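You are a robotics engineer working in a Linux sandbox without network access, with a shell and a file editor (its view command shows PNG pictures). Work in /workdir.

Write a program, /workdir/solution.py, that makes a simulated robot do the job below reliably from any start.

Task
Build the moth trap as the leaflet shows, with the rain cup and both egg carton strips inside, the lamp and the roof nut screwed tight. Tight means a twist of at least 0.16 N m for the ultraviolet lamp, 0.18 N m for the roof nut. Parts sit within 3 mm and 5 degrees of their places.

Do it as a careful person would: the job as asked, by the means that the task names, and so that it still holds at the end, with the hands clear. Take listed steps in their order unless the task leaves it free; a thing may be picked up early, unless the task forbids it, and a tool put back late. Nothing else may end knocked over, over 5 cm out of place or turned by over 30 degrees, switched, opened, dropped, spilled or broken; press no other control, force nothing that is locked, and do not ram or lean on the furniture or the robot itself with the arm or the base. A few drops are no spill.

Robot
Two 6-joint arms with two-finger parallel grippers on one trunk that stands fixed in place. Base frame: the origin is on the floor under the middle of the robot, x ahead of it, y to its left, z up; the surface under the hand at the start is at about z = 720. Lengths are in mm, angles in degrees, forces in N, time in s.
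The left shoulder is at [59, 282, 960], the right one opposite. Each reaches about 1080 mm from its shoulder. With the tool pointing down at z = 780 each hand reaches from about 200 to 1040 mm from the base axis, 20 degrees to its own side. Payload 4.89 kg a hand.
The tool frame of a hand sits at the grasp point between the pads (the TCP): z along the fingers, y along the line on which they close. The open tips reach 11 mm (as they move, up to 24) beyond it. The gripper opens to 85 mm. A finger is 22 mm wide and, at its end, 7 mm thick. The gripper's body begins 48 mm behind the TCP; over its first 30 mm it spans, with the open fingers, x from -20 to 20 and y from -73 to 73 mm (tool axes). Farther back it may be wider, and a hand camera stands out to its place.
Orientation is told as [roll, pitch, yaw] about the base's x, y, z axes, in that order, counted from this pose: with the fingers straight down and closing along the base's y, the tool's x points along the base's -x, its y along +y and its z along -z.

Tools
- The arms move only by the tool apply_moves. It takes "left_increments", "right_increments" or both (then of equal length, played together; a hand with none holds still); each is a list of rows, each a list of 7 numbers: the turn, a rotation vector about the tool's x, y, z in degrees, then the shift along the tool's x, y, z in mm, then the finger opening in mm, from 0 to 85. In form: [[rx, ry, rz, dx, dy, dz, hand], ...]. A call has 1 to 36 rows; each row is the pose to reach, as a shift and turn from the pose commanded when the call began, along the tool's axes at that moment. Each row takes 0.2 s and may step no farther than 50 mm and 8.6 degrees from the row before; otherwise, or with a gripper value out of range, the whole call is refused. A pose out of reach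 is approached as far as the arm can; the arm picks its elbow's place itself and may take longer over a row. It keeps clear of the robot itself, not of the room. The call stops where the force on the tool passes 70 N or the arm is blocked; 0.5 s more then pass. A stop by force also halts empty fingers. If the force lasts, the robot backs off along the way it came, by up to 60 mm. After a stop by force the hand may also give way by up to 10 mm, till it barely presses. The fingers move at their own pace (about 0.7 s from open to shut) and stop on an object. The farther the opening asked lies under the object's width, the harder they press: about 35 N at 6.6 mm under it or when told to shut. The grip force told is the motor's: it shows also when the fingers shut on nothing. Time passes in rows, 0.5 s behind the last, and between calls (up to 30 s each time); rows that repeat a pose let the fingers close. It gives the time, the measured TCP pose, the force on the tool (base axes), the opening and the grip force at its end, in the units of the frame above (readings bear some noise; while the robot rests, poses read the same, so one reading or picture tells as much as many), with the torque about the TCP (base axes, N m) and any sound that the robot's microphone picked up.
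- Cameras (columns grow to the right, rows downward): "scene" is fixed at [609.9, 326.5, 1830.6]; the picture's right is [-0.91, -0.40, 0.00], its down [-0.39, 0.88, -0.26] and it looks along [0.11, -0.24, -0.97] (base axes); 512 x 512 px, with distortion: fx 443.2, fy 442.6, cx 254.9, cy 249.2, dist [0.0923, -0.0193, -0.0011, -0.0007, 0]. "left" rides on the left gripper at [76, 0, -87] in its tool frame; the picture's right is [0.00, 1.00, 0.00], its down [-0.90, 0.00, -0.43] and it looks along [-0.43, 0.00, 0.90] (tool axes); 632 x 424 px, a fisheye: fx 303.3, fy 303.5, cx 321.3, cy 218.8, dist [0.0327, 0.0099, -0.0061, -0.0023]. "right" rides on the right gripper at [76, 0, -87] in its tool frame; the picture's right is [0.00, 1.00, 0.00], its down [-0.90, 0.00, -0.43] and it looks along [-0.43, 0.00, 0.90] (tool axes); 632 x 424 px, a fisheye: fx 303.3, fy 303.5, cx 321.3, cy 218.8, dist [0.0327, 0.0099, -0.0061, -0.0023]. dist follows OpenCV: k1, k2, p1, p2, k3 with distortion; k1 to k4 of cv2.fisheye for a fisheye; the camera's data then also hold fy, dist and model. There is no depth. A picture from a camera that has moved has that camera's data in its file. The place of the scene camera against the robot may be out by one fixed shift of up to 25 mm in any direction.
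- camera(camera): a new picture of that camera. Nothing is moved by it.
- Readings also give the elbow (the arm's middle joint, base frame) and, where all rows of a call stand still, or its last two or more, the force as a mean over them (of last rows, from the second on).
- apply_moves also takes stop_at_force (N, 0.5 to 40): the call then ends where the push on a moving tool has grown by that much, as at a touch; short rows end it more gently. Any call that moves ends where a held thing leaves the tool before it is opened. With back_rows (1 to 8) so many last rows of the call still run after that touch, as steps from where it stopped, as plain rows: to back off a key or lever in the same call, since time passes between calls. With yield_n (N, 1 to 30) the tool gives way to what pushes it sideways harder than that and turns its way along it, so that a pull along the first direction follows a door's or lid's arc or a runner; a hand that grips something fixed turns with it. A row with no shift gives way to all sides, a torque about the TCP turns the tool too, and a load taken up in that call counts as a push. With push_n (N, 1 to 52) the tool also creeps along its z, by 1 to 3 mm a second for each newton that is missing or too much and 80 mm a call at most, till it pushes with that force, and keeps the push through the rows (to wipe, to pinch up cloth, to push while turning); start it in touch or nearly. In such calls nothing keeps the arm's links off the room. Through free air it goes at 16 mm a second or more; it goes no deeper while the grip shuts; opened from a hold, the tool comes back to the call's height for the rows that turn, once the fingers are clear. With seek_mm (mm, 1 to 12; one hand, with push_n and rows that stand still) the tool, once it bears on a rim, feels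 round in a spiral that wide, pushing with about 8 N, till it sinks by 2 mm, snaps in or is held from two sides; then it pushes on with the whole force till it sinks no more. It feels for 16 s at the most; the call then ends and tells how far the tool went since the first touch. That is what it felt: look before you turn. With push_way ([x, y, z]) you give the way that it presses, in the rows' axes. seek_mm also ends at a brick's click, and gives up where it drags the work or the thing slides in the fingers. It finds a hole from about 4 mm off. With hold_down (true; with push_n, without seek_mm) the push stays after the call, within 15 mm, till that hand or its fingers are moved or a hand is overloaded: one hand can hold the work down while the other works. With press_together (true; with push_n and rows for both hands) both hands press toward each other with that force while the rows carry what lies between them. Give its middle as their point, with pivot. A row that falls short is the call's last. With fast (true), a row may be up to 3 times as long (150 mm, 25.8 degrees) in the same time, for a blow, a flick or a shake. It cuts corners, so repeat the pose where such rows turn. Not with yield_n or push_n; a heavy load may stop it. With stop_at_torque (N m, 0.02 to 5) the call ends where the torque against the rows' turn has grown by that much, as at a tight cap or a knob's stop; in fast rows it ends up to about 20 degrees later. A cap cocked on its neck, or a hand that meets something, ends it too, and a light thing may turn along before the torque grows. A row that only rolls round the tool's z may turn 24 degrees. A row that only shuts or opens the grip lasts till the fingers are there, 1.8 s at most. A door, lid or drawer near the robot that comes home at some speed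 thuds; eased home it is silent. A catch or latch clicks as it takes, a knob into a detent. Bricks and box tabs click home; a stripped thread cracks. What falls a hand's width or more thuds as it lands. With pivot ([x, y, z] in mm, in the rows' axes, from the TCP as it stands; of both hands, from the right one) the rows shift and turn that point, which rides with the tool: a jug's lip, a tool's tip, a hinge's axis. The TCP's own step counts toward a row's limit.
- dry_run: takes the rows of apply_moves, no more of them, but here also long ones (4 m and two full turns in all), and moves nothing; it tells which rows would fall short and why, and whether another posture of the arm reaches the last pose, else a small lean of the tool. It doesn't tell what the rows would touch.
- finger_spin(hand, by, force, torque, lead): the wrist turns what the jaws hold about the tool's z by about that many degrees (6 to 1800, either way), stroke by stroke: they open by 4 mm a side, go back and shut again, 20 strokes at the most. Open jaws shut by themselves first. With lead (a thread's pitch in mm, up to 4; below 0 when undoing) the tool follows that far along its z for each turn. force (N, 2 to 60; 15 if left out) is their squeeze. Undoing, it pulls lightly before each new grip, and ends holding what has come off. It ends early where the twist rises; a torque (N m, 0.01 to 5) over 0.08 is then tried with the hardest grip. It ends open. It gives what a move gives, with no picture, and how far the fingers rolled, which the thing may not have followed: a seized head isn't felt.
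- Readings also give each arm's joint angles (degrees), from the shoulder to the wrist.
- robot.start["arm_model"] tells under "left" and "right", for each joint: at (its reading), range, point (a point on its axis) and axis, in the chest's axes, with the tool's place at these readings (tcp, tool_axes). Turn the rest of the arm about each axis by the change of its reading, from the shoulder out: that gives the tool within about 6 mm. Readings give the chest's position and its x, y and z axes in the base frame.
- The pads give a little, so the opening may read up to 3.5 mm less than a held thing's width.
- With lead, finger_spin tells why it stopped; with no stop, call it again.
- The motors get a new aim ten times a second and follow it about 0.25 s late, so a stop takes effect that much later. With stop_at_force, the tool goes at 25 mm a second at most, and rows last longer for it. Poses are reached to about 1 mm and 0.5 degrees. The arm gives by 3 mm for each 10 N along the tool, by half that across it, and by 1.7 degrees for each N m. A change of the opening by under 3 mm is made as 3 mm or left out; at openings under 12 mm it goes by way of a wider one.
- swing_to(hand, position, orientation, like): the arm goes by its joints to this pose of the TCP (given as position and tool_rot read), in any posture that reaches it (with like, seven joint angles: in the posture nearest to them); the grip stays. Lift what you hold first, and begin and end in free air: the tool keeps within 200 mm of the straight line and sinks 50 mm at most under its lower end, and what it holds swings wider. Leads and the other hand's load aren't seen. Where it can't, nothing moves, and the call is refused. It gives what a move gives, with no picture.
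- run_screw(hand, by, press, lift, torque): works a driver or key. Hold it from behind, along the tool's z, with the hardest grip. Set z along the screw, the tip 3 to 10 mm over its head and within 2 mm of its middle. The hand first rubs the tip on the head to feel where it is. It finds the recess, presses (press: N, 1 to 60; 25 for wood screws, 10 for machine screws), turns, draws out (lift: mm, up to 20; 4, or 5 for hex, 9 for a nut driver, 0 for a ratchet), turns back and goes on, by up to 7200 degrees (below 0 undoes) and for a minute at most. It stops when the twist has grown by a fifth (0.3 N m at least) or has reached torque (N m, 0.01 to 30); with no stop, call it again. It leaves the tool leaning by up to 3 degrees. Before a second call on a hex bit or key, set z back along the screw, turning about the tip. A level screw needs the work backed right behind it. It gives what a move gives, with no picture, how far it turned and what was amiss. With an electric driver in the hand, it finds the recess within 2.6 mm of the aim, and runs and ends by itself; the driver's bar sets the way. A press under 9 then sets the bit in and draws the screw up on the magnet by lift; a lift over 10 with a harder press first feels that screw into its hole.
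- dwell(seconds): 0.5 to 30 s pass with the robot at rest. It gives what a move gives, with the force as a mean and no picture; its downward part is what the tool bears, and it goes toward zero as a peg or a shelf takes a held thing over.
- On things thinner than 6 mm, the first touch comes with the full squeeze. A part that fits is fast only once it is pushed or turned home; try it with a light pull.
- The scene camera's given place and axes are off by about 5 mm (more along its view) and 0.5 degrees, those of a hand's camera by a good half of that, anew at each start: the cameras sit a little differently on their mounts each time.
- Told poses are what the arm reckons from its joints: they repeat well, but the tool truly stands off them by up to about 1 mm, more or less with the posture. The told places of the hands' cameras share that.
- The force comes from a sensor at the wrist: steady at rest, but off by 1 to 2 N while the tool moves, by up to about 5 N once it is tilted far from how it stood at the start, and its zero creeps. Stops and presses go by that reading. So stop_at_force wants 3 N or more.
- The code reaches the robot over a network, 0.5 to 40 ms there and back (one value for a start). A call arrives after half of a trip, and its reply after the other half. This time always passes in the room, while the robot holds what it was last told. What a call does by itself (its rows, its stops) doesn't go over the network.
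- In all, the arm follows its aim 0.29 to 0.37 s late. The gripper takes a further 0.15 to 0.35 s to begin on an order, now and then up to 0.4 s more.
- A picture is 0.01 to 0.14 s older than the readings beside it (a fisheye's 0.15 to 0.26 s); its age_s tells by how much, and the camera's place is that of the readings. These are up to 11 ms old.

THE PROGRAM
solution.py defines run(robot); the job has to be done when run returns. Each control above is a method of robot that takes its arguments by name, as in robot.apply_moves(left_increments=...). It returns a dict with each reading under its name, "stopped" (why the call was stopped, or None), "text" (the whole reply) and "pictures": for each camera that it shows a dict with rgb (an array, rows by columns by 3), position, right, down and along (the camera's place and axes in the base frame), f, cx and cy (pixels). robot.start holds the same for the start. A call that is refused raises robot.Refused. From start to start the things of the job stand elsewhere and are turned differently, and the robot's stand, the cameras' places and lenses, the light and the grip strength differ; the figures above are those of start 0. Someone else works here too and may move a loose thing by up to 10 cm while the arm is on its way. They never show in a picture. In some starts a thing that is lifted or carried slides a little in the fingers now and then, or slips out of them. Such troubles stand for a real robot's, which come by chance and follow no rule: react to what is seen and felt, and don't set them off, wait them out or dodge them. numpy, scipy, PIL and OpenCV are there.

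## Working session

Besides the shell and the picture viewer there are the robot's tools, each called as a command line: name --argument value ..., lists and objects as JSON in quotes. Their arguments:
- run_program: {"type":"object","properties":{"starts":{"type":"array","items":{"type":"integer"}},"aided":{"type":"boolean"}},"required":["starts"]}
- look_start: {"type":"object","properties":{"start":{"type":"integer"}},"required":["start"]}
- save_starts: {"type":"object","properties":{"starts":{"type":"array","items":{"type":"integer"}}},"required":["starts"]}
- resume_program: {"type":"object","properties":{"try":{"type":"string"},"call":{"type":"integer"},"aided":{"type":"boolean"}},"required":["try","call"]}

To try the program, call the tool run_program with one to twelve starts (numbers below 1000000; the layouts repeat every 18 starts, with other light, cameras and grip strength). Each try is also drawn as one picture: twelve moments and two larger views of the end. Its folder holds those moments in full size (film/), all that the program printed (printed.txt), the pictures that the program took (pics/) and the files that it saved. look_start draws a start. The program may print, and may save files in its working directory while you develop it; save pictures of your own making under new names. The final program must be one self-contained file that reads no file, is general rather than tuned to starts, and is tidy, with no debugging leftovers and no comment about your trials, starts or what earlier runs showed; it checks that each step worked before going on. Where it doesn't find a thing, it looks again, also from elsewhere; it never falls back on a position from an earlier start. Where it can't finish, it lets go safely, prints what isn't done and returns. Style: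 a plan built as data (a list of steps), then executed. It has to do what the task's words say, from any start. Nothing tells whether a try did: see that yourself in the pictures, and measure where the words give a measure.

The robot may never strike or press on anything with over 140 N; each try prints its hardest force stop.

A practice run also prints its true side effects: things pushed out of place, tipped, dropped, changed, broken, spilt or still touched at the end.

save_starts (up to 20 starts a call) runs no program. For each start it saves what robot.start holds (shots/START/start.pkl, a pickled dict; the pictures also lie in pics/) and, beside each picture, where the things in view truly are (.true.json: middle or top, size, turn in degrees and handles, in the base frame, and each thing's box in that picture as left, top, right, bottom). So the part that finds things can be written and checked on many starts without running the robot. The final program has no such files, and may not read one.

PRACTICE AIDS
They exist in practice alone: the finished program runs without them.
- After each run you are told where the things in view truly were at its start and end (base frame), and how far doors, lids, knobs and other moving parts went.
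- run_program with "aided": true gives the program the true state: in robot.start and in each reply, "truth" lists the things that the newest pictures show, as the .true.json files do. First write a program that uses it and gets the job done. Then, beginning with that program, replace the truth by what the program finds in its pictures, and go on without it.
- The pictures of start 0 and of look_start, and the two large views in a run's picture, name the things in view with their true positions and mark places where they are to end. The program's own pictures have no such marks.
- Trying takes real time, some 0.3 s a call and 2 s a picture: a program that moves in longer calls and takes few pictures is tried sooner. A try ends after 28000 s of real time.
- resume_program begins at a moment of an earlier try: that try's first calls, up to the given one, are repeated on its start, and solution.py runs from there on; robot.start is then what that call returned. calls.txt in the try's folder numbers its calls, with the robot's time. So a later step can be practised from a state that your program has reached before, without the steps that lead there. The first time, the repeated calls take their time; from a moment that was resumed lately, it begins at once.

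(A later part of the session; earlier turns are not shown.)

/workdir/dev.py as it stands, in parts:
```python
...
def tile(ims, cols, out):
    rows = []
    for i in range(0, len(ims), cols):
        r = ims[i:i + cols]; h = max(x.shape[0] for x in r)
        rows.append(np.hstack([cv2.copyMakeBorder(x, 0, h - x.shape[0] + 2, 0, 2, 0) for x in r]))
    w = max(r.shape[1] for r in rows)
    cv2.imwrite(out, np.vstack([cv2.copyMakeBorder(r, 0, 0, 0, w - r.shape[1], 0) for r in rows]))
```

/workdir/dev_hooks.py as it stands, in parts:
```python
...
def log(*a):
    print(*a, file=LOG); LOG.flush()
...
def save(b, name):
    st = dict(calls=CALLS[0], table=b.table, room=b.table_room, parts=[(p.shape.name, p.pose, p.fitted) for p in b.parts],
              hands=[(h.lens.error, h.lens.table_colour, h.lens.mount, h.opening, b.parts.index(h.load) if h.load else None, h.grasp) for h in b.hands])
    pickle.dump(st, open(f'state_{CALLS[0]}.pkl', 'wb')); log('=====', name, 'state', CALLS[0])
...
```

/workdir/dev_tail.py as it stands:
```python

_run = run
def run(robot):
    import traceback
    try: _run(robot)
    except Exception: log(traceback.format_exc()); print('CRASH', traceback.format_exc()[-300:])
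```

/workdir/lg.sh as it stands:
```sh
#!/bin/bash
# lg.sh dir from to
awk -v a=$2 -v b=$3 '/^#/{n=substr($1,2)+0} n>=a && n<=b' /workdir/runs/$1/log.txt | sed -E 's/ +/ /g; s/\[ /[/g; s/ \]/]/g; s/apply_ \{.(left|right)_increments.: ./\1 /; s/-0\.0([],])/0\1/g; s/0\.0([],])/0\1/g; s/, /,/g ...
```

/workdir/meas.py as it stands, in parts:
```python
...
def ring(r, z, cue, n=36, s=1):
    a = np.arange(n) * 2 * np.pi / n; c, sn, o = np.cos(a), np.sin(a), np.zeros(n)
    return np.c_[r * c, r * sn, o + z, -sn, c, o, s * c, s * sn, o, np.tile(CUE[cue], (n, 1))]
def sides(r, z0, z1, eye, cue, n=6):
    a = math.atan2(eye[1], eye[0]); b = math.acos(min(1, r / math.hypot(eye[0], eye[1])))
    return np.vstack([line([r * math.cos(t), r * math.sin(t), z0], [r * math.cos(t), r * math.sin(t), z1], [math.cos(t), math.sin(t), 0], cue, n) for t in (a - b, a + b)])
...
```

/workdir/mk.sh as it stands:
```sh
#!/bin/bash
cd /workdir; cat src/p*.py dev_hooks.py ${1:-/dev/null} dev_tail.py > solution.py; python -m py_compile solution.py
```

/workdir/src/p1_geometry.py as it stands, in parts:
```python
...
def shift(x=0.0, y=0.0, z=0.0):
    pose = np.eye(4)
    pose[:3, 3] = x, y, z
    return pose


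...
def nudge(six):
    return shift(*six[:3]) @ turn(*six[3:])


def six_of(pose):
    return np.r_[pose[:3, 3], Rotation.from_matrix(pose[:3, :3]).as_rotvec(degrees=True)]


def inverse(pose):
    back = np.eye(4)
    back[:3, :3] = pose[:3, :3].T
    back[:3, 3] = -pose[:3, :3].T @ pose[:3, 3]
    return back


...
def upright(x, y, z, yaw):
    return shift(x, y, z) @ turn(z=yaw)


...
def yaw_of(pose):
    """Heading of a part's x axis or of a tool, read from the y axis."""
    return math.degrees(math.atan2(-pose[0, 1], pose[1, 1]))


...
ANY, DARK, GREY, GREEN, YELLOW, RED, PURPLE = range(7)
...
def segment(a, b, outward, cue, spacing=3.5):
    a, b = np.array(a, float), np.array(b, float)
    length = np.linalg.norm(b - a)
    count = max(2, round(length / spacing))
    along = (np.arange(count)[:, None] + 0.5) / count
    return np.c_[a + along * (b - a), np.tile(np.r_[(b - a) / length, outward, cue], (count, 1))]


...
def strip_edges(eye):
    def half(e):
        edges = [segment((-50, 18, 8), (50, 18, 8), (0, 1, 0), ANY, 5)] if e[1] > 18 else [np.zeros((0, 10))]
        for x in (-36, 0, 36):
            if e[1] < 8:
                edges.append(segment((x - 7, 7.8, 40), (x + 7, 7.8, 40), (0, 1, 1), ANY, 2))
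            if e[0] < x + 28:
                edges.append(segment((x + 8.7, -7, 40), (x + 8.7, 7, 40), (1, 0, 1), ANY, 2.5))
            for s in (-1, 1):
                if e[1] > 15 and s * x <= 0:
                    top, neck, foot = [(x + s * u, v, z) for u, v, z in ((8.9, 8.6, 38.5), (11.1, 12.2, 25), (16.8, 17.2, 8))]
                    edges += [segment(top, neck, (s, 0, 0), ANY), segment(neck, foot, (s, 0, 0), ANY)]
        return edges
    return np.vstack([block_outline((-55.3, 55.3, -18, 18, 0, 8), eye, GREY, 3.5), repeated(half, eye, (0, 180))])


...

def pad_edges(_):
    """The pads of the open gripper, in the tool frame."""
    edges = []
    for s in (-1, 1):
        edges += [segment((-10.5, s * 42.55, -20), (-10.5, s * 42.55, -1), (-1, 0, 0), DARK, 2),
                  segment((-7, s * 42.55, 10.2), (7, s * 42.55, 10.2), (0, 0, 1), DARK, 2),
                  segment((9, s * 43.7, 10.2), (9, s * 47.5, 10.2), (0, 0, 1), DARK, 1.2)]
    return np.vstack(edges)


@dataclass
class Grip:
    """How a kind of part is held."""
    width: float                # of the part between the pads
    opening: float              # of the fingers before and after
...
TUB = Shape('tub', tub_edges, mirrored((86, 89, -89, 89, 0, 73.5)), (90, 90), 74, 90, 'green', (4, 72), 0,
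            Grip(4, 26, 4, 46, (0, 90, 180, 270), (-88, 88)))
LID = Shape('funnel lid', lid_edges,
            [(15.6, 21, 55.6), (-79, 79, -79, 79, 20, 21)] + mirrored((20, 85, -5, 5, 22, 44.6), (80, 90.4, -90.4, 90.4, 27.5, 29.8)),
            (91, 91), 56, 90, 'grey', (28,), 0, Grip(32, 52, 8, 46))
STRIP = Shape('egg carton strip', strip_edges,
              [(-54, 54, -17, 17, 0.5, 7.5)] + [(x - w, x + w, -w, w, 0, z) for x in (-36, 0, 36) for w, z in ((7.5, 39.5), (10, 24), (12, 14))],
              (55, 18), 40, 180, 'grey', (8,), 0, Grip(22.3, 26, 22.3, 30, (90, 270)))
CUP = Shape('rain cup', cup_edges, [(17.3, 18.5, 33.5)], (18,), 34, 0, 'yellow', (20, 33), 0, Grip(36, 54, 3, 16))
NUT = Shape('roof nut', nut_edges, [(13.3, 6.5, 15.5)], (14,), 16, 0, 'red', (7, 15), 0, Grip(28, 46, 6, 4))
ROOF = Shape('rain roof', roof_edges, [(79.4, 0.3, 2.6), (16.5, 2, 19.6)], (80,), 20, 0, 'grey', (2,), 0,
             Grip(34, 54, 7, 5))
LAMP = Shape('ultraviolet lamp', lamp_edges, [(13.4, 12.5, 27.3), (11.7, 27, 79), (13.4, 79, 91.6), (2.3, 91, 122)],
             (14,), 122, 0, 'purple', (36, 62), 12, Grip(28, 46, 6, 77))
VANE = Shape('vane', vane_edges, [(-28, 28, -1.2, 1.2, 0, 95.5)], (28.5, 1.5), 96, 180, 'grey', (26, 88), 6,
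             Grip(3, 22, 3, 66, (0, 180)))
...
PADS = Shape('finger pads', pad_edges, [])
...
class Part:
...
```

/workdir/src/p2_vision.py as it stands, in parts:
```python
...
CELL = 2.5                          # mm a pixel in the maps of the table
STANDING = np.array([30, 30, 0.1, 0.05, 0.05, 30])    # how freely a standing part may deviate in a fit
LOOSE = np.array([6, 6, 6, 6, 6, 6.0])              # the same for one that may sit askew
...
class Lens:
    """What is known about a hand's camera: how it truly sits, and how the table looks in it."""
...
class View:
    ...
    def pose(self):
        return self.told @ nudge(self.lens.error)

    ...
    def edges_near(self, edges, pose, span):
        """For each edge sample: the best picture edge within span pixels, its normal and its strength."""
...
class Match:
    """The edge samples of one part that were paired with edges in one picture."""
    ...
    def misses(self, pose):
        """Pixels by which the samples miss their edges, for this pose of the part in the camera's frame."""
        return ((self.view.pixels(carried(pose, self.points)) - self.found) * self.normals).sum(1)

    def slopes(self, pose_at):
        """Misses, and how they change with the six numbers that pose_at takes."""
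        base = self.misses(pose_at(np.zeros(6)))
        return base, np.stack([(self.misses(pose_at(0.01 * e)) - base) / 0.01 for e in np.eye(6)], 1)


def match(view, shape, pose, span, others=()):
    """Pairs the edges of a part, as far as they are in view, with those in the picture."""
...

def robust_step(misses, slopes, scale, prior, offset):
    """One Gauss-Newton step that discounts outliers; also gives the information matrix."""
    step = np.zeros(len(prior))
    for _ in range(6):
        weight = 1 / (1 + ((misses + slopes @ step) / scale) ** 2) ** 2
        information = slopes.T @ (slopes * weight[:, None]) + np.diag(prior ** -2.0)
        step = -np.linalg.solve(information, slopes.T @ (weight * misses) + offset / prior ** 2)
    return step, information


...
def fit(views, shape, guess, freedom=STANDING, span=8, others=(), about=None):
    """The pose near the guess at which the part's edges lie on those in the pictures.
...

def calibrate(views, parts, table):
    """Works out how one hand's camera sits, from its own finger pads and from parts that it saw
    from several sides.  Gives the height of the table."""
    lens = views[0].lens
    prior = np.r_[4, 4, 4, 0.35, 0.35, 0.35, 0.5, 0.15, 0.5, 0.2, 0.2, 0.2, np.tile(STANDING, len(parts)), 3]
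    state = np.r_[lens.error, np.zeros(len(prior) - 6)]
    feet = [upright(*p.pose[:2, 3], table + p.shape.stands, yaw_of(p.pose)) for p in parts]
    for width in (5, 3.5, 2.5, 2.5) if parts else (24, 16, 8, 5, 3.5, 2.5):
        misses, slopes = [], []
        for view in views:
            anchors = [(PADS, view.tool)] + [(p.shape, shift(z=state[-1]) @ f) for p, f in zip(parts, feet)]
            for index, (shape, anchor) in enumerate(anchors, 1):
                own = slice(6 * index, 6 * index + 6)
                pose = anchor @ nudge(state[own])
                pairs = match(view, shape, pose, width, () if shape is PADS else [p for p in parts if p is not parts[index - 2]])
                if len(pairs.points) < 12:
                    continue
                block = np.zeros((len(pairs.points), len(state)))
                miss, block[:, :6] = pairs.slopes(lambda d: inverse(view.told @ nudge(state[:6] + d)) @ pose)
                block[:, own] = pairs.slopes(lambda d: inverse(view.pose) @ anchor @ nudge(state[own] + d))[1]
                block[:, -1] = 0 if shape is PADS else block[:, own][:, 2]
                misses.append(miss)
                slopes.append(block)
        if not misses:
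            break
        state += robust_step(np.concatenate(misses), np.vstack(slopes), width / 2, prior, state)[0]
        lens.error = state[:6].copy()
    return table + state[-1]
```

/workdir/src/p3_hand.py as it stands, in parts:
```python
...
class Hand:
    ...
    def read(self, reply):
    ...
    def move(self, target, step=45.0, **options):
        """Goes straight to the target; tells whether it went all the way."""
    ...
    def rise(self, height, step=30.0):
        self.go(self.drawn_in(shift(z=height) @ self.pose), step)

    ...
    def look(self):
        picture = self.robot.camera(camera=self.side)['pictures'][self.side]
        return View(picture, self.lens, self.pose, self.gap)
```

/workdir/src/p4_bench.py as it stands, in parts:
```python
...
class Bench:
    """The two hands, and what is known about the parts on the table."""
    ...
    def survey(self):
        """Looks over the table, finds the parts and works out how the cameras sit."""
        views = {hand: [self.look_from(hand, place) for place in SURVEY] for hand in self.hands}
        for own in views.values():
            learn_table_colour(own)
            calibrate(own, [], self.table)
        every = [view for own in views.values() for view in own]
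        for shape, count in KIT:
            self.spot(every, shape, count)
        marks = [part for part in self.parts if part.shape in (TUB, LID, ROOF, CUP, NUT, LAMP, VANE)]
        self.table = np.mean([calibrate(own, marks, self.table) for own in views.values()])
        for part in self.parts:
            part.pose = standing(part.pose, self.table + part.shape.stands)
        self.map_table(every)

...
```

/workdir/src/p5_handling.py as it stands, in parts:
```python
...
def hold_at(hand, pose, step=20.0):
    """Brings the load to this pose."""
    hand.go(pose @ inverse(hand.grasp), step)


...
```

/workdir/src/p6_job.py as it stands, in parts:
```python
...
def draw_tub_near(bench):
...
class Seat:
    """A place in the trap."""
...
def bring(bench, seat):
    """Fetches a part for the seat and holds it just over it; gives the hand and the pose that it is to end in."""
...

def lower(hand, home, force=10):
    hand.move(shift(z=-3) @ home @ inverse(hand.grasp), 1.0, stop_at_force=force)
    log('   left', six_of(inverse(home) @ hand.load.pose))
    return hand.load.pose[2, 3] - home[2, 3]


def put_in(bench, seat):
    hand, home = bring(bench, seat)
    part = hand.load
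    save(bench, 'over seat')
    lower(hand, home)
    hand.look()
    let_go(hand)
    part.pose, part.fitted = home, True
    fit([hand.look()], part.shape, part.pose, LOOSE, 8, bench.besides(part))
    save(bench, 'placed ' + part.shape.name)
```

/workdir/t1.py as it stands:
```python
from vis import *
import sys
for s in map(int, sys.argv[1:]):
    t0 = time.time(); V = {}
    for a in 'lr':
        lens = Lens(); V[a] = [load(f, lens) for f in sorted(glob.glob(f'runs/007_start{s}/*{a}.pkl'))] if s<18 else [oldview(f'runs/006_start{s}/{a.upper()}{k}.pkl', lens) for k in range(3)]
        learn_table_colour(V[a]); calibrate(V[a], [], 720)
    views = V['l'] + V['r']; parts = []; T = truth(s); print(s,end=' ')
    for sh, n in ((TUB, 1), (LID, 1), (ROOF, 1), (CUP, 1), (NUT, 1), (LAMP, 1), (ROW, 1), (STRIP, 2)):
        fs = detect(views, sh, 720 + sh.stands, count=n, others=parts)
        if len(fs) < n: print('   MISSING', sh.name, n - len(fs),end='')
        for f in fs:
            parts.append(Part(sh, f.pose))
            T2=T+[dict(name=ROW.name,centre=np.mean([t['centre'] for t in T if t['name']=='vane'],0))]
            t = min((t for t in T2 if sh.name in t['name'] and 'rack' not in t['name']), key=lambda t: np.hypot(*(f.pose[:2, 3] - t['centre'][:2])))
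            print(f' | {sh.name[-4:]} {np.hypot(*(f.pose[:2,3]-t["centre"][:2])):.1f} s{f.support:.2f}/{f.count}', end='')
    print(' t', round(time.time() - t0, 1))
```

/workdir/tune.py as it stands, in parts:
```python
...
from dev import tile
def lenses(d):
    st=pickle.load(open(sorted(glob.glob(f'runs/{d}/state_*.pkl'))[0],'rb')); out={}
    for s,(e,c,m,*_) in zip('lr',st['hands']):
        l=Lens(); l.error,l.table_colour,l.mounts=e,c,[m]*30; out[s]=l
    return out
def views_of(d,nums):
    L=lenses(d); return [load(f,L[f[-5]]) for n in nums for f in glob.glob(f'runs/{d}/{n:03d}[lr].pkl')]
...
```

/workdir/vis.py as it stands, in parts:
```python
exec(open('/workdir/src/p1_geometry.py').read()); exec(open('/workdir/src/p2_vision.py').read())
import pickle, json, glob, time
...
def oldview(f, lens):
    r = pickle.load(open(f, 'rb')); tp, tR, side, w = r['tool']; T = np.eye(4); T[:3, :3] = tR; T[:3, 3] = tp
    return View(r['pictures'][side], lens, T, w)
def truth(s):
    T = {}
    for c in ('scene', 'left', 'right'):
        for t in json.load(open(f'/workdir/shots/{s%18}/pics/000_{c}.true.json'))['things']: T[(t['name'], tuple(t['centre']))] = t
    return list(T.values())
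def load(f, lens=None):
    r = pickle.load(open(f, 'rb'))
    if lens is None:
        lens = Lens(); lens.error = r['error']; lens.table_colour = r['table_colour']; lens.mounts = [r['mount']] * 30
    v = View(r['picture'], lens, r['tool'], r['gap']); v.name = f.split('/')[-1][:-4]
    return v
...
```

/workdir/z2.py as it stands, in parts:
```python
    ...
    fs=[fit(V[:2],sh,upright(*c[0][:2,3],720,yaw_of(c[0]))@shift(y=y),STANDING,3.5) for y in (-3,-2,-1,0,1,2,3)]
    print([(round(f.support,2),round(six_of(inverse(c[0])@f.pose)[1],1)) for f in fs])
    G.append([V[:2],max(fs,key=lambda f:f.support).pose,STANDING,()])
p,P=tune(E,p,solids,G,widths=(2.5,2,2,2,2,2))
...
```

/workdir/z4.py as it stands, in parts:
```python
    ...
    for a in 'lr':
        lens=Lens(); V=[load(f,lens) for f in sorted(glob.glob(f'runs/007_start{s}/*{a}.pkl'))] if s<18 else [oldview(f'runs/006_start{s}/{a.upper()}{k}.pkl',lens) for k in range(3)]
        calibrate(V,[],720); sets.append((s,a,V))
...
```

View /workdir/v/m.png

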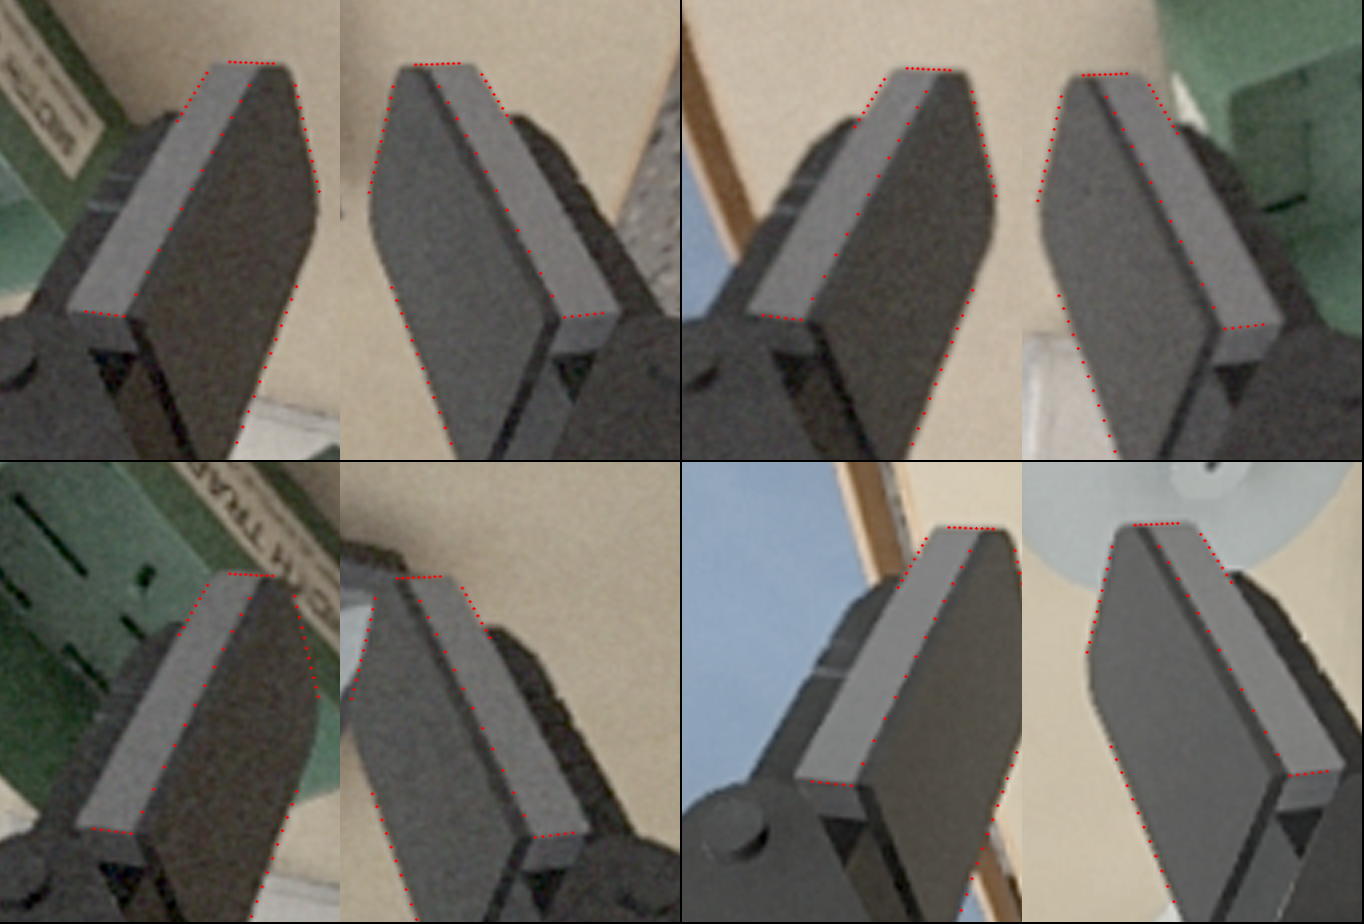

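```bash
cd /workdir && cat > z5.py <<'E'
from tune import *
import scipy.sparse as sp, os
def E(eye,y0,y1,y2,xf,xb,zt,zs,zr):
    edges=[]
    for s in (-1,1):
        edges+=[segment((xb,s*y0,-20),(xb,s*y0,2),(-1,0,0),DARK,1.8),
                segment((-7,s*y0,zs),(8,s*y0,zs),(0,0,1),DARK,1.4),
                segment((xf,s*43.4,zt),(xf,s*48.6,zt),(0,0,1),ANY,0.6),
                segment((xf,s*y2,0),(xf,s*y2,9),(0,s,0),ANY,1.2),
                segment((xf,s*y1,-23),(xf,s*y1,8),(0,-s,0),ANY,2.6),
                segment((xf,s*44.9,zr),(xf,s*48.9,zr),(0,0,-1),ANY,0.7)]
    return np.vstack(edges)
S_={s.name:s for s in list(globals().values()) if isinstance(s,Shape)}
p=dict(y0=42.55,y1=44.87,y2=50,xf=11,xb=-9.63,zt=10.5,zs=12.13,zr=-24.08); names=list(p); n=len(p); p0=np.array(list(p.values()),float)
sets=[]; x=[np.zeros(n)]; pri=[np.full(n,3.0)]; k=n
for s in list(range(8))+[14,15]+list(range(18,27)):
    parts=[Part(S_[nm],upright(*t['centre'][:2],720+S_[nm].stands,t['yaw'])) for t in truth(s) for nm in ('tub','funnel lid','rain roof','rain cup','roof nut','ultraviolet lamp') if t['name'].endswith(nm)]
    for a in 'lr':
        lens=Lens(); V=[load(f,lens) for f in sorted(glob.glob(f'runs/007_start{s}/*{a}.pkl'))] if s<18 else [oldview(f'runs/006_start{s}/{a.upper()}{k}.pkl',lens) for k in range(3)]
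        calibrate(V,[],720); sets.append((s,a,V,parts,k))
        x+=[lens.error,np.zeros(6*(len(V)+len(parts)))]; pri+=[[3,3,3,.3,.3,.3],np.tile([.35,.35,.35,.04,.04,.04],len(V)),np.tile([.6,.6,.01,.01,.01,1],len(parts))]; k+=6+6*(len(V)+len(parts))
x=np.concatenate(x); pri=np.concatenate(pri)
for w in (8,5,3.5,2.5,2,2):
    M,S,W,G=[],[],[],[]; q=dict(zip(names,p0+x[:n])); e=E(0,**q)
    def add(miss,blocks,wt,g):
        B=np.hstack([b for _,b in blocks]); cols=np.concatenate([np.arange(c,c+b.shape[1]) for c,b in blocks])
        S.append(sp.csr_matrix((B.ravel(),np.tile(cols,len(B)),np.arange(len(B)+1)*len(cols)),(len(B),len(x)))); M.append(miss); W.append(np.full(len(B),wt)); G.append(np.full(len(B),g))
    for _,_,V,parts,k in sets:
        err=x[k:k+6].copy(); V[0].lens.error=err
        for i,v in enumerate(V):
            f,nr,st=v.edges_near(e,v.tool,w); idx=np.flatnonzero(st>.006); m=Match(v,e[idx,:3],f[idx],nr[idx],0)
            miss,B=m.slopes(lambda d: inverse(v.told@nudge(err+d))@v.tool)
            P=np.stack([(Match(v,E(0,**{**q,nm:q[nm]+1e-4})[idx,:3],m.found,m.normals,0).misses(inverse(v.pose)@v.tool)-miss)/1e-4 for nm in names],1)
            add(miss,[(0,P),(k,B)],1,0); kv=k+6+6*i; jit=lambda d: v.tool@nudge(x[kv:kv+6]+d)@inverse(v.tool)
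            for j,pt in enumerate(parts):
                kp=k+6+6*len(V)+6*j; pose=pt.pose@nudge(x[kp:kp+6]); m=match(v,pt.shape,jit(0)@pose,w,[o for o in parts if o is not pt])
                if len(m.points)<12: continue
                miss,B=m.slopes(lambda d: inverse(v.told@nudge(err+d))@jit(0)@pose)
                add(miss,[(k,B),(kv,m.slopes(lambda d: inverse(v.pose)@jit(d)@pose)[1]),(kp,m.slopes(lambda d: inverse(v.pose)@jit(0)@pt.pose@nudge(x[kp:kp+6]+d))[1])],.3,1)
    M=np.concatenate(M); S=sp.vstack(S).tocsr(); W=np.concatenate(W); G=np.concatenate(G); st=np.zeros(len(x))
    for _ in range(4):
        wt=W/(1+((M+S@st)/(w/2))**2)**2; H=(S.T@sp.diags(wt)@S).toarray()+np.diag(pri**-2.); st=-np.linalg.solve(H,S.T@(wt*M)+x/pri**2)
    x+=st
R=M+S@st; sd=np.sqrt(np.diag(np.linalg.inv(H))); print({a:(round(b,2),round(c,2)) for a,b,c in zip(names,(p0+x[:n]).tolist(),sd.tolist())},[(abs(R[G==g])<.5).mean() for g in (0,1)])
X=np.array([x[s[4]:s[4]+6] for s in sets]); print('mean',X.mean(0),'sd',X.std(0), 'post',np.mean([sd[s[4]:s[4]+6] for s in sets],0))
for side in (0,1):
    J=np.vstack([x[s[4]+6:s[4]+6+6*len(s[2])].reshape(-1,6) for s in sets[side::2]]); print('jit',J.mean(0),J.std(0), X[side::2].mean(0))
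pickle.dump({(s[0],s[1]):x[s[4]:s[4]+6] for s in sets},open('best_lens.pkl','wb'))
for s in sets[6:8]+sets[14:16]: print(s[:2],x[s[4]:s[4]+6])
E
time python z5.py
```

```text
{'y0': (44.41, 0.46), 'y1': (45.95, 0.47), 'y2': (51.19, 0.52), 'xf': (8.36, 0.69), 'xb': (-14.45, 0.93), 'zt': (10.67, 1.0), 'zs': (14.27, 1.04), 'zr': (-24.59, 0.64)} [np.float64(0.880192333377855), np.float64(0.7866781212507221)]
mean [ 1.04  0.46  0.46 -0.05  0.02  0.05] sd [2.1  2.15 3.29 0.14 0.18 0.16] post [0.12 0.14 0.11 0.05 0.04 0.04]
jit [-0.01 -0.1   0.03  0.    0.   -0.  ] [0.19 0.16 0.16 0.02 0.01 0.01] [ 1.37  0.9   0.63 -0.06  0.04  0.04]
jit [ 0.02 -0.06 -0.03  0.   -0.   -0.  ] [0.18 0.19 0.13 0.02 0.01 0.02] [ 0.71  0.02  0.29 -0.04 -0.    0.05]
(3, 'l') [ 1.29  0.95  3.53 -0.04 -0.04 -0.07]
(3, 'r') [ 2.52 -0.46  1.69  0.   -0.25 -0.26]
(7, 'l') [ 2.   -4.64  1.43  0.1   0.18 -0.14]
(7, 'r') [-2.06  0.27  2.72 -0.11 -0.35  0.04]
real	0m29.900s
user	0m28.546s
sys	0m1.237s
```

```bash
cd /workdir && sed -i 's/^p=dict(y0=42.55.*zr=-24.08); names/p=dict(y0=42.55,y1=44.15,y2=49.2,xf=11,xb=-10.66,zt=6.9,zs=10.03,zr=-27.03); names/; s/pri=\[np.full(n,3.0)\]/pri=[np.array([.001,1,1,.001,1,1,1,1])]/; s/segment((xf,s\*y2,0),(xf,s\*y2,9)/segment((xf,s*y2,-3),(xf,s*y2,5.5)/; s/(xf,s\*y1,-23),(xf,s\*y1,8)/(xf,s*y1,-25),(xf,s*y1,5)/; s/43.4,zt/43,zt/; s/48.6,zt/48,zt/; s/44.9,zr/44.3,zr/; s/48.9,zr/48.3,zr/' z5.py && python z5.py
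```

```text
{'y0': (42.55, 0.0), 'y1': (44.13, 0.05), 'y2': (49.17, 0.06), 'xf': (11.0, 0.0), 'xb': (-10.7, 0.08), 'zt': (6.85, 0.13), 'zs': (10.08, 0.07), 'zr': (-27.12, 0.11)} [np.float64(0.9038765008576329), np.float64(0.7869602558786946)]
mean [ 1.03  0.5   0.46 -0.04  0.02  0.04] sd [2.   2.05 3.16 0.14 0.18 0.16] post [0.11 0.13 0.1  0.04 0.04 0.04]
jit [-0.01 -0.11  0.03  0.    0.   -0.  ] [0.19 0.16 0.16 0.02 0.01 0.01] [ 1.34  0.92  0.63 -0.05  0.04  0.04]
jit [ 0.02 -0.06 -0.03  0.   -0.   -0.  ] [0.18 0.19 0.13 0.02 0.01 0.02] [ 0.71  0.07  0.29 -0.03 -0.    0.05]
(3, 'l') [ 1.26  0.98  3.42 -0.03 -0.03 -0.07]
(3, 'r') [ 2.44 -0.39  1.63  0.01 -0.25 -0.25]
(7, 'l') [ 1.93 -4.37  1.41  0.13  0.19 -0.15]
(7, 'r') [-1.91  0.29  2.62 -0.11 -0.36  0.04]
```

```bash
cd /workdir && python - <<'E'
p=open('src/p1_geometry.py').read()
a=p.index('def pad_edges'); b=p.index('@dataclass\nclass Grip')
p=p[:a]+'''def pad_edges(_):
    """The pads of the open gripper, in the tool frame."""
    edges = []
    for s in (-1, 1):
        edges += [segment((-10.7, s * 42.55, -20), (-10.7, s * 42.55, 2), (-1, 0, 0), DARK, 1.8),
                  segment((-7, s * 42.55, 10.08), (8, s * 42.55, 10.08), (0, 0, 1), DARK, 1.4),
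                  segment((11, s * 43, 6.85), (11, s * 48, 6.85), (0, 0, 1), ANY, 0.6),
                  segment((11, s * 49.17, -3), (11, s * 49.17, 5.5), (0, s, 0), ANY, 1.2),
                  segment((11, s * 44.13, -25), (11, s * 44.13, 5), (0, -s, 0), ANY, 2.6),
                  segment((11, s * 44.3, -27.12), (11, s * 48.3, -27.12), (0, 0, -1), ANY, 0.7)]
    return np.vstack(edges)


'''+p[b:]
open('src/p1_geometry.py','w').write(p)
p=open('src/p2_vision.py').read()
a=p.index('def calibrate')
p=p[:a]+'''def find_pads(views):
    """A first measure of how one hand's camera sits, from where it shows the open finger pads."""
    lens, prior = views[0].lens, MOUNTING * [1, 1, 1, 0.1, 0.1, 0.1]
    tries = []
    for start in ((0, 0, 0), (0, -4, 0), (0, 4, 0), (-4, 0, 0), (4, 0, 0), (0, 0, -6), (0, 0, 6)):
        lens.error = np.r_[start, 0, 0, 0].astype(float)
        for width in (16, 12, 8, 5, 3.5, 2.5):
            terms = [match(view, PADS, view.tool, width).slopes(
                lambda d, view=view: inverse(view.told @ nudge(lens.error + d)) @ view.tool) for view in views]
            misses, slopes = np.concatenate([t[0] for t in terms]), np.vstack([t[1] for t in terms])
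            lens.error = lens.error + robust_step(misses, slopes, width / 2, prior, lens.error)[0]
        tries.append(((np.abs(misses) < 0.7).sum(), lens.error))
    lens.error = max(tries, key=lambda t: t[0])[1]


def calibrate(views, parts, table):
    """Works out how one hand's camera sits, from its finger pads and from parts that it saw from
    several sides.  Gives the height of the table."""
    lens = views[0].lens
    feet = [upright(*p.pose[:2, 3], table + p.shape.stands, yaw_of(p.pose)) for p in parts]
    prior = np.r_[MOUNTING, np.tile(POSTURE, len(views)), np.tile(STANDING, len(parts)), 3]
    state = np.zeros(len(prior))
    blocks = state[:-1].reshape(-1, 6)      # the camera, each view's posture, each part; then the table
    blocks[0] = lens.error
    for width in (5, 3.5, 2.5, 2, 2):
        rows = []
        for i, view in enumerate(views, 1):
            pads = match(view, PADS, view.tool, width)
            miss, slope = pads.slopes(lambda d: inverse(view.told @ nudge(blocks[0] + d)) @ view.tool)
            rows.append(np.c_[miss, np.ones(len(miss)), slope, np.zeros((len(miss), len(state) - 6))])
            for j, (part, foot) in enumerate(zip(parts, feet), 1 + len(views)):
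                def seen(camera=0.0, posture=0.0, place=0.0):
                    eye = view.tool @ nudge(blocks[i] + posture) @ inverse(view.tool) @ view.told @ nudge(blocks[0] + camera)
                    return inverse(eye) @ shift(z=state[-1]) @ foot @ nudge(blocks[j] + place)
                pairs = match(view, part.shape, view.pose @ seen(), width, [p for p in parts if p is not part])
                if len(pairs.points) >= 12:
                    slope = np.zeros((len(pairs.points), len(blocks), 6))
                    for k, name in ((0, 'camera'), (i, 'posture'), (j, 'place')):
                        miss, slope[:, k] = pairs.slopes(lambda d: seen(**{name: d}))
                    rows.append(np.c_[miss, np.full(len(miss), 0.3), slope.reshape(len(miss), -1), slope[:, j, 2]])
        rows = np.vstack(rows)
        state += robust_step(rows[:, 0], rows[:, 2:], width / 2, prior, state, rows[:, 1])[0]
        lens.error = blocks[0].copy()
    return table + state[-1]
'''
p=p.replace("def robust_step(misses, slopes, scale, prior, offset):","def robust_step(misses, slopes, scale, prior, offset, trust=1.0):").replace("weight = 1 / (1 + ((misses","weight = trust / (1 + ((misses")
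p=p.replace("STANDING = np.array","MOUNTING = np.array([3, 3, 3, 0.25, 0.25, 0.25])     # how far a camera may sit off its told place\nPOSTURE = np.array([0.3, 0.3, 0.3, 0.03, 0.03, 0.03])     # and a tool off its told pose\nSTANDING = np.array",1)
open('src/p2_vision.py','w').write(p)
p=open('src/p4_bench.py').read()
p=p.replace("calibrate(own, [], self.table)","find_pads(own)").replace("(TUB, LID, ROOF, CUP, NUT, LAMP, VANE)]","(TUB, LID, ROOF, CUP, NUT, LAMP)]")
open('src/p4_bench.py','w').write(p)
E
sed -i 's/calibrate(V\[a\], \[\], 720)/find_pads(V[a])/' t1.py
cat > z6.py <<'E'
from tune import *
B=pickle.load(open('best_lens.pkl','rb')); S={s.name:s for s in list(globals().values()) if isinstance(s,Shape)}
for d in ('008_start2','010_start3','011_start3','013_start3','010_start7','011_start7'):
    f=sorted(glob.glob(f'runs/{d}/state_*.pkl'),key=lambda f:int(f.split('_')[-1][:-4]))[0]; st=pickle.load(open(f,'rb'))
    parts=[Part(S[n],p) for n,p,_ in st['parts'] if S[n] in (TUB,LID,ROOF,CUP,NUT,LAMP)]
    for a in 'lr':
        lens=Lens(); V=[load(g,lens) for g in sorted(glob.glob(f'runs/{d}/*{a}.pkl')) if int(g[-8:-5])<=st['calls']]
        t0=time.time(); find_pads(V); e0=lens.error.copy(); t=calibrate(V,parts,720); b=B[(int(d[9:]),a)]
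        print(d,a,len(V),'pads',e0-b,'full',lens.error-b,round(t,2),round(time.time()-t0,1))
E
python z6.py
```

```text
008_start2 l 4 pads [-0.2   0.02  0.06 -0.    0.02 -0.09] full [-0.09 -0.04  0.09 -0.05  0.01  0.01] 719.74 1.0
008_start2 r 4 pads [-0.41  0.29  0.26  0.12  0.14 -0.04] full [-0.14  0.06  0.29 -0.01  0.03 -0.  ] 719.7 0.9
010_start3 l 4 pads [-0.04  0.03  0.03  0.03  0.02  0.04] full [-0.27  0.08  0.01  0.07  0.09 -0.07] 719.26 0.9
010_start3 r 4 pads [-0.29 -0.   -0.03 -0.01  0.22  0.18] full [-0.29  0.13 -0.07  0.06  0.12 -0.06] 719.36 1.0
011_start3 l 4 pads [-0.04  0.03  0.03  0.03  0.02  0.04] full [-0.27  0.08  0.01  0.07  0.09 -0.07] 719.26 0.9
011_start3 r 4 pads [-0.08  0.07  0.17 -0.01  0.22  0.18] full [ 0.02  0.19  0.15  0.06  0.08 -0.04] 719.31 0.9
013_start3 l 4 pads [-0.06  0.04  0.06  0.03  0.02  0.04] full [-0.33  0.11  0.04  0.08  0.11 -0.08] 719.16 0.9
013_start3 r 4 pads [-0.06 -0.09  0.13 -0.01  0.22  0.18] full [-0.16  0.11  0.08  0.11  0.16 -0.09] 719.46 0.9
010_start7 l 4 pads [ 0.49 -0.02  0.01 -0.13 -0.19  0.12] full [-0.18  0.21 -0.07  0.01  0.05 -0.07] 719.73 0.9
010_start7 r 4 pads [-0.69  0.19 -0.04  0.1   0.35 -0.06] full [ 0.04 -0.02 -0.03 -0.02  0.01 -0.03] 720.75 0.9
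011_start7 l 4 pads [ 0.45 -0.05 -0.03 -0.13 -0.2   0.12] full [-0.24  0.17 -0.1   0.    0.06 -0.07] 719.57 0.9
011_start7 r 4 pads [-0.65  0.19  0.02  0.1   0.35 -0.07] full [ 0.22  0.07  0.01  0.04 -0.07 -0.03] 719.5 0.9
```

```bash
cd /workdir && python - <<'E'
p=open('tune.py').read()
a=p.index('def lenses'); b=p.index('def views_of')
p=p[:a]+'''import os
SH={s.name:s for s in list(globals().values()) if isinstance(s,Shape)}
def first_state(d):
    return pickle.load(open(sorted(glob.glob(f'runs/{d}/state_*.pkl'),key=lambda f:int(f.split('_')[-1][:-4]))[0],'rb'))
def lenses(d):
    st=first_state(d); out={}
    for s,(e,c,m,*_) in zip('lr',st['hands']):
        l=Lens(); l.error,l.table_colour,l.mounts=e,c,[m]*30; out[s]=l
        if int(d[:3])<=13:
            V=[load(g,l) for g in sorted(glob.glob(f'runs/{d}/*{s}.pkl')) if int(g[-8:-5])<=st['calls']]
            find_pads(V); calibrate(V,[Part(SH[n],p) for n,p,_ in st['parts'] if SH[n] in (TUB,LID,ROOF,CUP,NUT,LAMP)],720)
    return out
import functools; lenses=functools.cache(lenses)
'''+p[b:]
open('tune.py','w').write(p)
E
cat > z7.py <<'E'
from tune import *
d='013_start3'
for n in (46,48,52):
    v=views_of(d,[n])[0]
    for z in (719.3,720): f=fit([v],CUP,upright(880,-449,z,0)); print(n,z,f.pose[:3,3],round(f.support,2),end=' | ')
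    f=fit([v],CUP,upright(880,-449,720,0),np.array([5,5,5,.1,.1,1])); print('free',f.pose[:3,3],round(f.support,2))
for n in (42,44,56,59,81):
    v=views_of(d,[n])[0]
    for z in (719.3,720): f=fit([v],TUB,upright(791,34,z,66)); print(n,z,f.pose[:3,3],round(f.support,2),end=' | ')
    f=fit([v],TUB,upright(791,34,720,66),np.array([5,5,5,.1,.1,5])); print('free',f.pose[:3,3],round(f.support,2))
E
python z7.py; sed -i 's/(0,-7,0,0)//; s/print(\[(round(f.support,2),round(six_of(inverse(c\[0\])@f.pose)\[1\],1)) for f in fs\])/print([(round(f.support,2),round(float(six_of(inverse(c[0])@f.pose)[1]),1)) for f in fs])/; s/G.append(\[V\[:2\],/G.append([V,/' z2.py; python z2.py
```

```text
46 719.3 [ 880.83 -448.05  719.29] 0.96 | 46 720 [ 880.58 -447.99  719.99] 0.96 | free [ 881.11 -448.12  718.5 ] 0.96
48 719.3 [ 880.68 -448.35  719.31] 0.89 | 48 720 [ 880.29 -448.24  719.99] 0.9 | free [ 880.45 -448.27  719.72] 0.9
52 719.3 [ 881.27 -448.09  719.32] 0.83 | 52 720 [ 880.73 -447.9   719.99] 0.84 | free [ 880.95 -447.98  719.7 ] 0.86
42 719.3 [791.06  35.78 719.3 ] 0.91 | 42 720 [790.8   35.44 719.88] 0.88 | free [791.15  35.84 719.22] 0.94
44 719.3 [790.65  34.26 719.61] 0.96 | 44 720 [790.69  34.26 720.1 ] 1.0 | free [790.71  34.29 720.26] 1.0
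56 719.3 [790.9   35.81 719.3 ] 0.88 | 56 720 [790.43  34.66 719.97] 0.81 | free [790.39  34.73 719.89] 0.81
59 719.3 [790.72  34.64 719.32] 0.95 | 59 720 [791.12  34.82 719.99] 0.97 | free [790.98  34.78 719.82] 0.97
81 719.3 [792.59  34.52 719.2 ] 0.7 | 81 720 [792.63  34.45 719.86] 0.6 | free [792.4   34.8  718.65] 0.71
[(0.55, -1.0), (0.54, -0.9), (0.56, -0.3), (0.64, 0.4), (0.61, 1.4), (0.68, 1.7), (0.67, 1.8)]
[(0.48, -1.6), (0.48, -1.6), (0.49, -0.7), (0.57, 0.9), (0.58, 0.9), (0.58, 1.0), (0.57, 1.1)]
[(0.6, -1.0), (0.6, -1.0), (0.59, -1.0), (0.6, 0.6), (0.65, 1.6), (0.65, 1.6), (0.66, 1.6)]
[(0.55, -1.6), (0.74, -0.6), (0.73, -0.6), (0.75, -0.6), (0.74, -0.5), (0.51, 1.6), (0.51, 1.6)]
support 0.7719604421175101 0.5389761489237929 L=55.04±0.08 W=17.78±0.04 h=10.77±0.17 a=8.77±0.05 b=7.56±0.08 na=11.52±0.24 nb=11.53±0.30 nz=24.43±0.90 fa=17.68±0.23 fb=17.52±0.36
[695.69 -81.94 719.98] 109.18583641003121 109.26364543166548
[ 935.36 -345.44  720.06] 91.86064378059474 91.39096335847658
[ 737.72 -120.07  720.02] 95.09317521612407 94.93314145789843
[ 642.74 -172.75  720.13] 167.81770766022052 167.59373973679683
```

View /workdir/v/m.png

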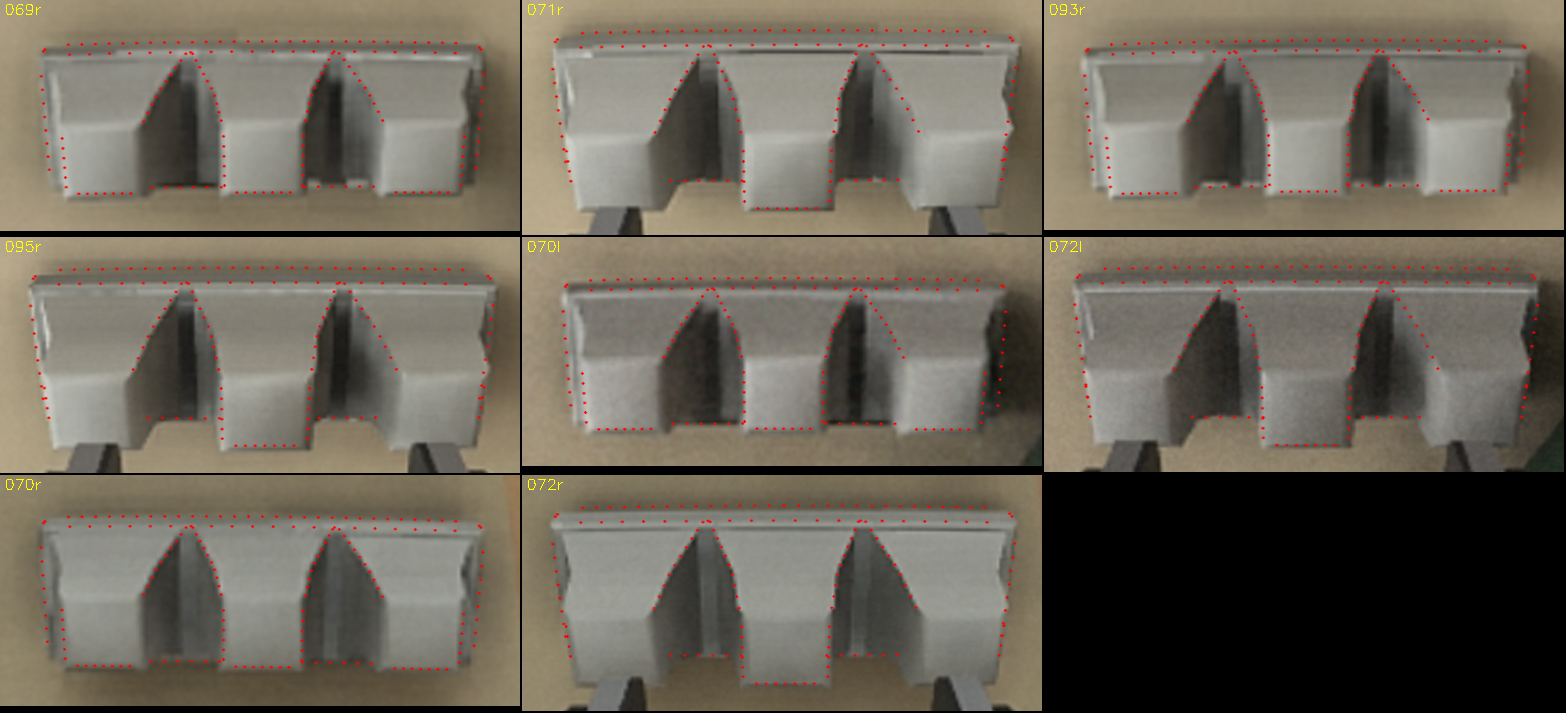

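```bash
cd /workdir && python - <<'E'
p=open('src/p1_geometry.py').read()
p=p.replace("segment((-50, 18, 8), (50, 18, 8), (0, 1, 0), ANY, 5)","segment((-50, 17.8, 10.3), (50, 17.8, 10.3), (0, 1, 0), ANY, 5)")
p=p.replace("(x - 7, 7.8, 40), (x + 7, 7.8, 40)","(x - 7, 8.5, 38.5), (x + 7, 8.5, 38.5)").replace("(x + 8.7, -7, 40), (x + 8.7, 7, 40)","(x + 8.8, -7, 38.5), (x + 8.8, 7, 38.5)")
p=p.replace("((8.9, 8.6, 38.5), (11.1, 12.2, 25), (16.8, 17.2, 8))","((9, 8.8, 37), (11.5, 11.5, 24.4), (16.8, 16.7, 10.3))").replace("(-55.3, 55.3, -18, 18, 0, 8)","(-55, 55, -17.8, 17.8, 0, 10.3)")
p=p.replace("((7.5, 39.5), (10, 24), (12, 14))","((7.8, 38), (10.5, 24), (12, 14))")
open('src/p1_geometry.py','w').write(p)
p=open('src/p6_job.py').read()
a=p.index('def lower'); b=p.index('def put_in')
p=p[:a]+'''def ring(radius, count):
    return [(radius * math.cos(a), radius * math.sin(a)) for a in np.arange(count) * 2 * np.pi / count]


def lower(hand, seat, home, force=10):
    for offset in [(0, 0)] + ring(1.2, 6) + ring(2.4, 10):
        aim = home @ shift(*offset)
        hold_at(hand, shift(z=seat.entry + 2.5) @ aim)
        hand.move(shift(z=-3) @ aim @ inverse(hand.grasp), 1.0, stop_at_force=force)
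        left = hand.load.pose[2, 3] - home[2, 3]
        log('   left', six_of(inverse(home) @ hand.load.pose))
        if left < seat.entry - 2.5:
            break
        hand.rise(2.5)
    return left


'''+p[b:].replace("lower(hand, home)","lower(hand, seat, home)")
open('src/p6_job.py','w').write(p)
E
cat > x1.py <<'E'

def run(robot):
    b = Bench(robot); b.survey(); save(b, 'surveyed')
    log([h.lens.error for h in b.hands], b.table)
    draw_tub_near(b); save(b, 'tub')
    for seat in (Seat(CUP, TUB, shift(z=4), 16, 90), Seat(STRIP, TUB, shift(0, 50, 4), 6, 90), Seat(STRIP, TUB, shift(0, -50, 4), 6, 90), Seat(LID, TUB, shift(z=47), 27, 80)):
        put_in(b, seat)
    hand, home = bring(b, Seat(LAMP, LID, shift(z=44), 12, 50)); save(b, 'lamp over')
    hand.move(shift(z=-3) @ home @ inverse(hand.grasp), 1.0, stop_at_force=6); log('   left', six_of(inverse(home) @ hand.load.pose)); hand.look(); save(b, 'lamp down')
E
./mk.sh x1.py
cat > sm.sh <<'E'
#!/bin/bash
# sm.sh dir from to : fits, loads and marks only
/workdir/lg.sh $1 $2 $3 ${4:-150} | awk '/ look /{n=$3; next} /^ fit|^ load|^ left|=====|Trouble|^!|stopped|left the tool/{print n, $0}' | sed -E 's/ ?d\[/ d[/; s/egg carton //; s/ultraviolet //; s/funnel //' | cut -c1-${4:-150}
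E
chmod +x sm.sh
```

```text
(no output)
```

run_program --starts '[3]' --aided true

```text
start 3: the program ran to its end; ended at 191 s after 111 calls; force stops 0; side effects: trap carton is still touched; picture: runs/014_start3/film.png
truly, at the start (base frame, mm): moth trap tub middle [893.0, -29.0, 757.0], turned 21.0 degrees; egg carton strip middle [738.0, -120.0, 740.0], turned -85.0 degrees; egg carton strip middle [744.0, -420.0, 740.0], turned 132.0 degrees; rain cup middle [880.0, -449.0, 737.0], turned 152.0 degrees; funnel lid middle [896.0, 374.0, 748.0], turned -67.0 degrees; vane middle [694.0, 369.0, 774.0], turned -87.0 degrees; vane middle [696.0, 327.0, 774.0], turned -87.0 degrees; vane middle [698.0, 285.0, 774.0], turned -87.0 degrees; vane middle [701.0, 243.0, 774.0], turned -87.0 degrees; rain roof middle [925.0, -283.0, 730.0], turned -179.0 degrees; ultraviolet lamp middle [704.0, 191.0, 793.0], turned -87.0 degrees; roof nut middle [804.0, -219.0, 728.0], turned -125.0 degrees; vane rack middle [699.0, 279.0, 732.0], turned -87.0 degrees
truly, at the end (base frame, mm): moth trap tub middle [790.0, 34.0, 757.0], turned 66.0 degrees; egg carton strip middle [745.0, 55.0, 744.0], turned -114.0 degrees; egg carton strip middle [835.0, 15.0, 758.0], turned 66.0 degrees; rain cup middle [790.0, 34.0, 741.0], turned -165.0 degrees; funnel lid middle [896.0, 374.0, 748.0], turned -67.0 degrees; vane middle [694.0, 369.0, 774.0], turned -87.0 degrees; vane middle [696.0, 327.0, 774.0], turned -87.0 degrees; vane middle [698.0, 285.0, 774.0], turned -87.0 degrees; vane middle [701.0, 243.0, 774.0], turned -87.0 degrees; rain roof middle [925.0, -283.0, 730.0], turned -179.0 degrees; ultraviolet lamp middle [704.0, 191.0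, 793.0], turned -87.0 degrees; roof nut middle [804.0, -219.0, 728.0], turned -125.0 degrees; vane rack middle [699.0, 279.0, 732.0], turned -87.0 degrees; leaflet middle [1188.0, 23.0, 853.0], turned -105.0 degrees
CRASH ~~^^^^^^^^^^^^^
  File "solution.py", line 1210, in bring
    check_load(hand, view)
    ~~~~~~~~~~^^^^^^^^^^^^
  File "solution.py", line 1054, in check_load
    raise Trouble(f'the {part.shape.name} is not held as it should be')
<run_path>.Trouble: the egg carton strip is not held as it should be
```

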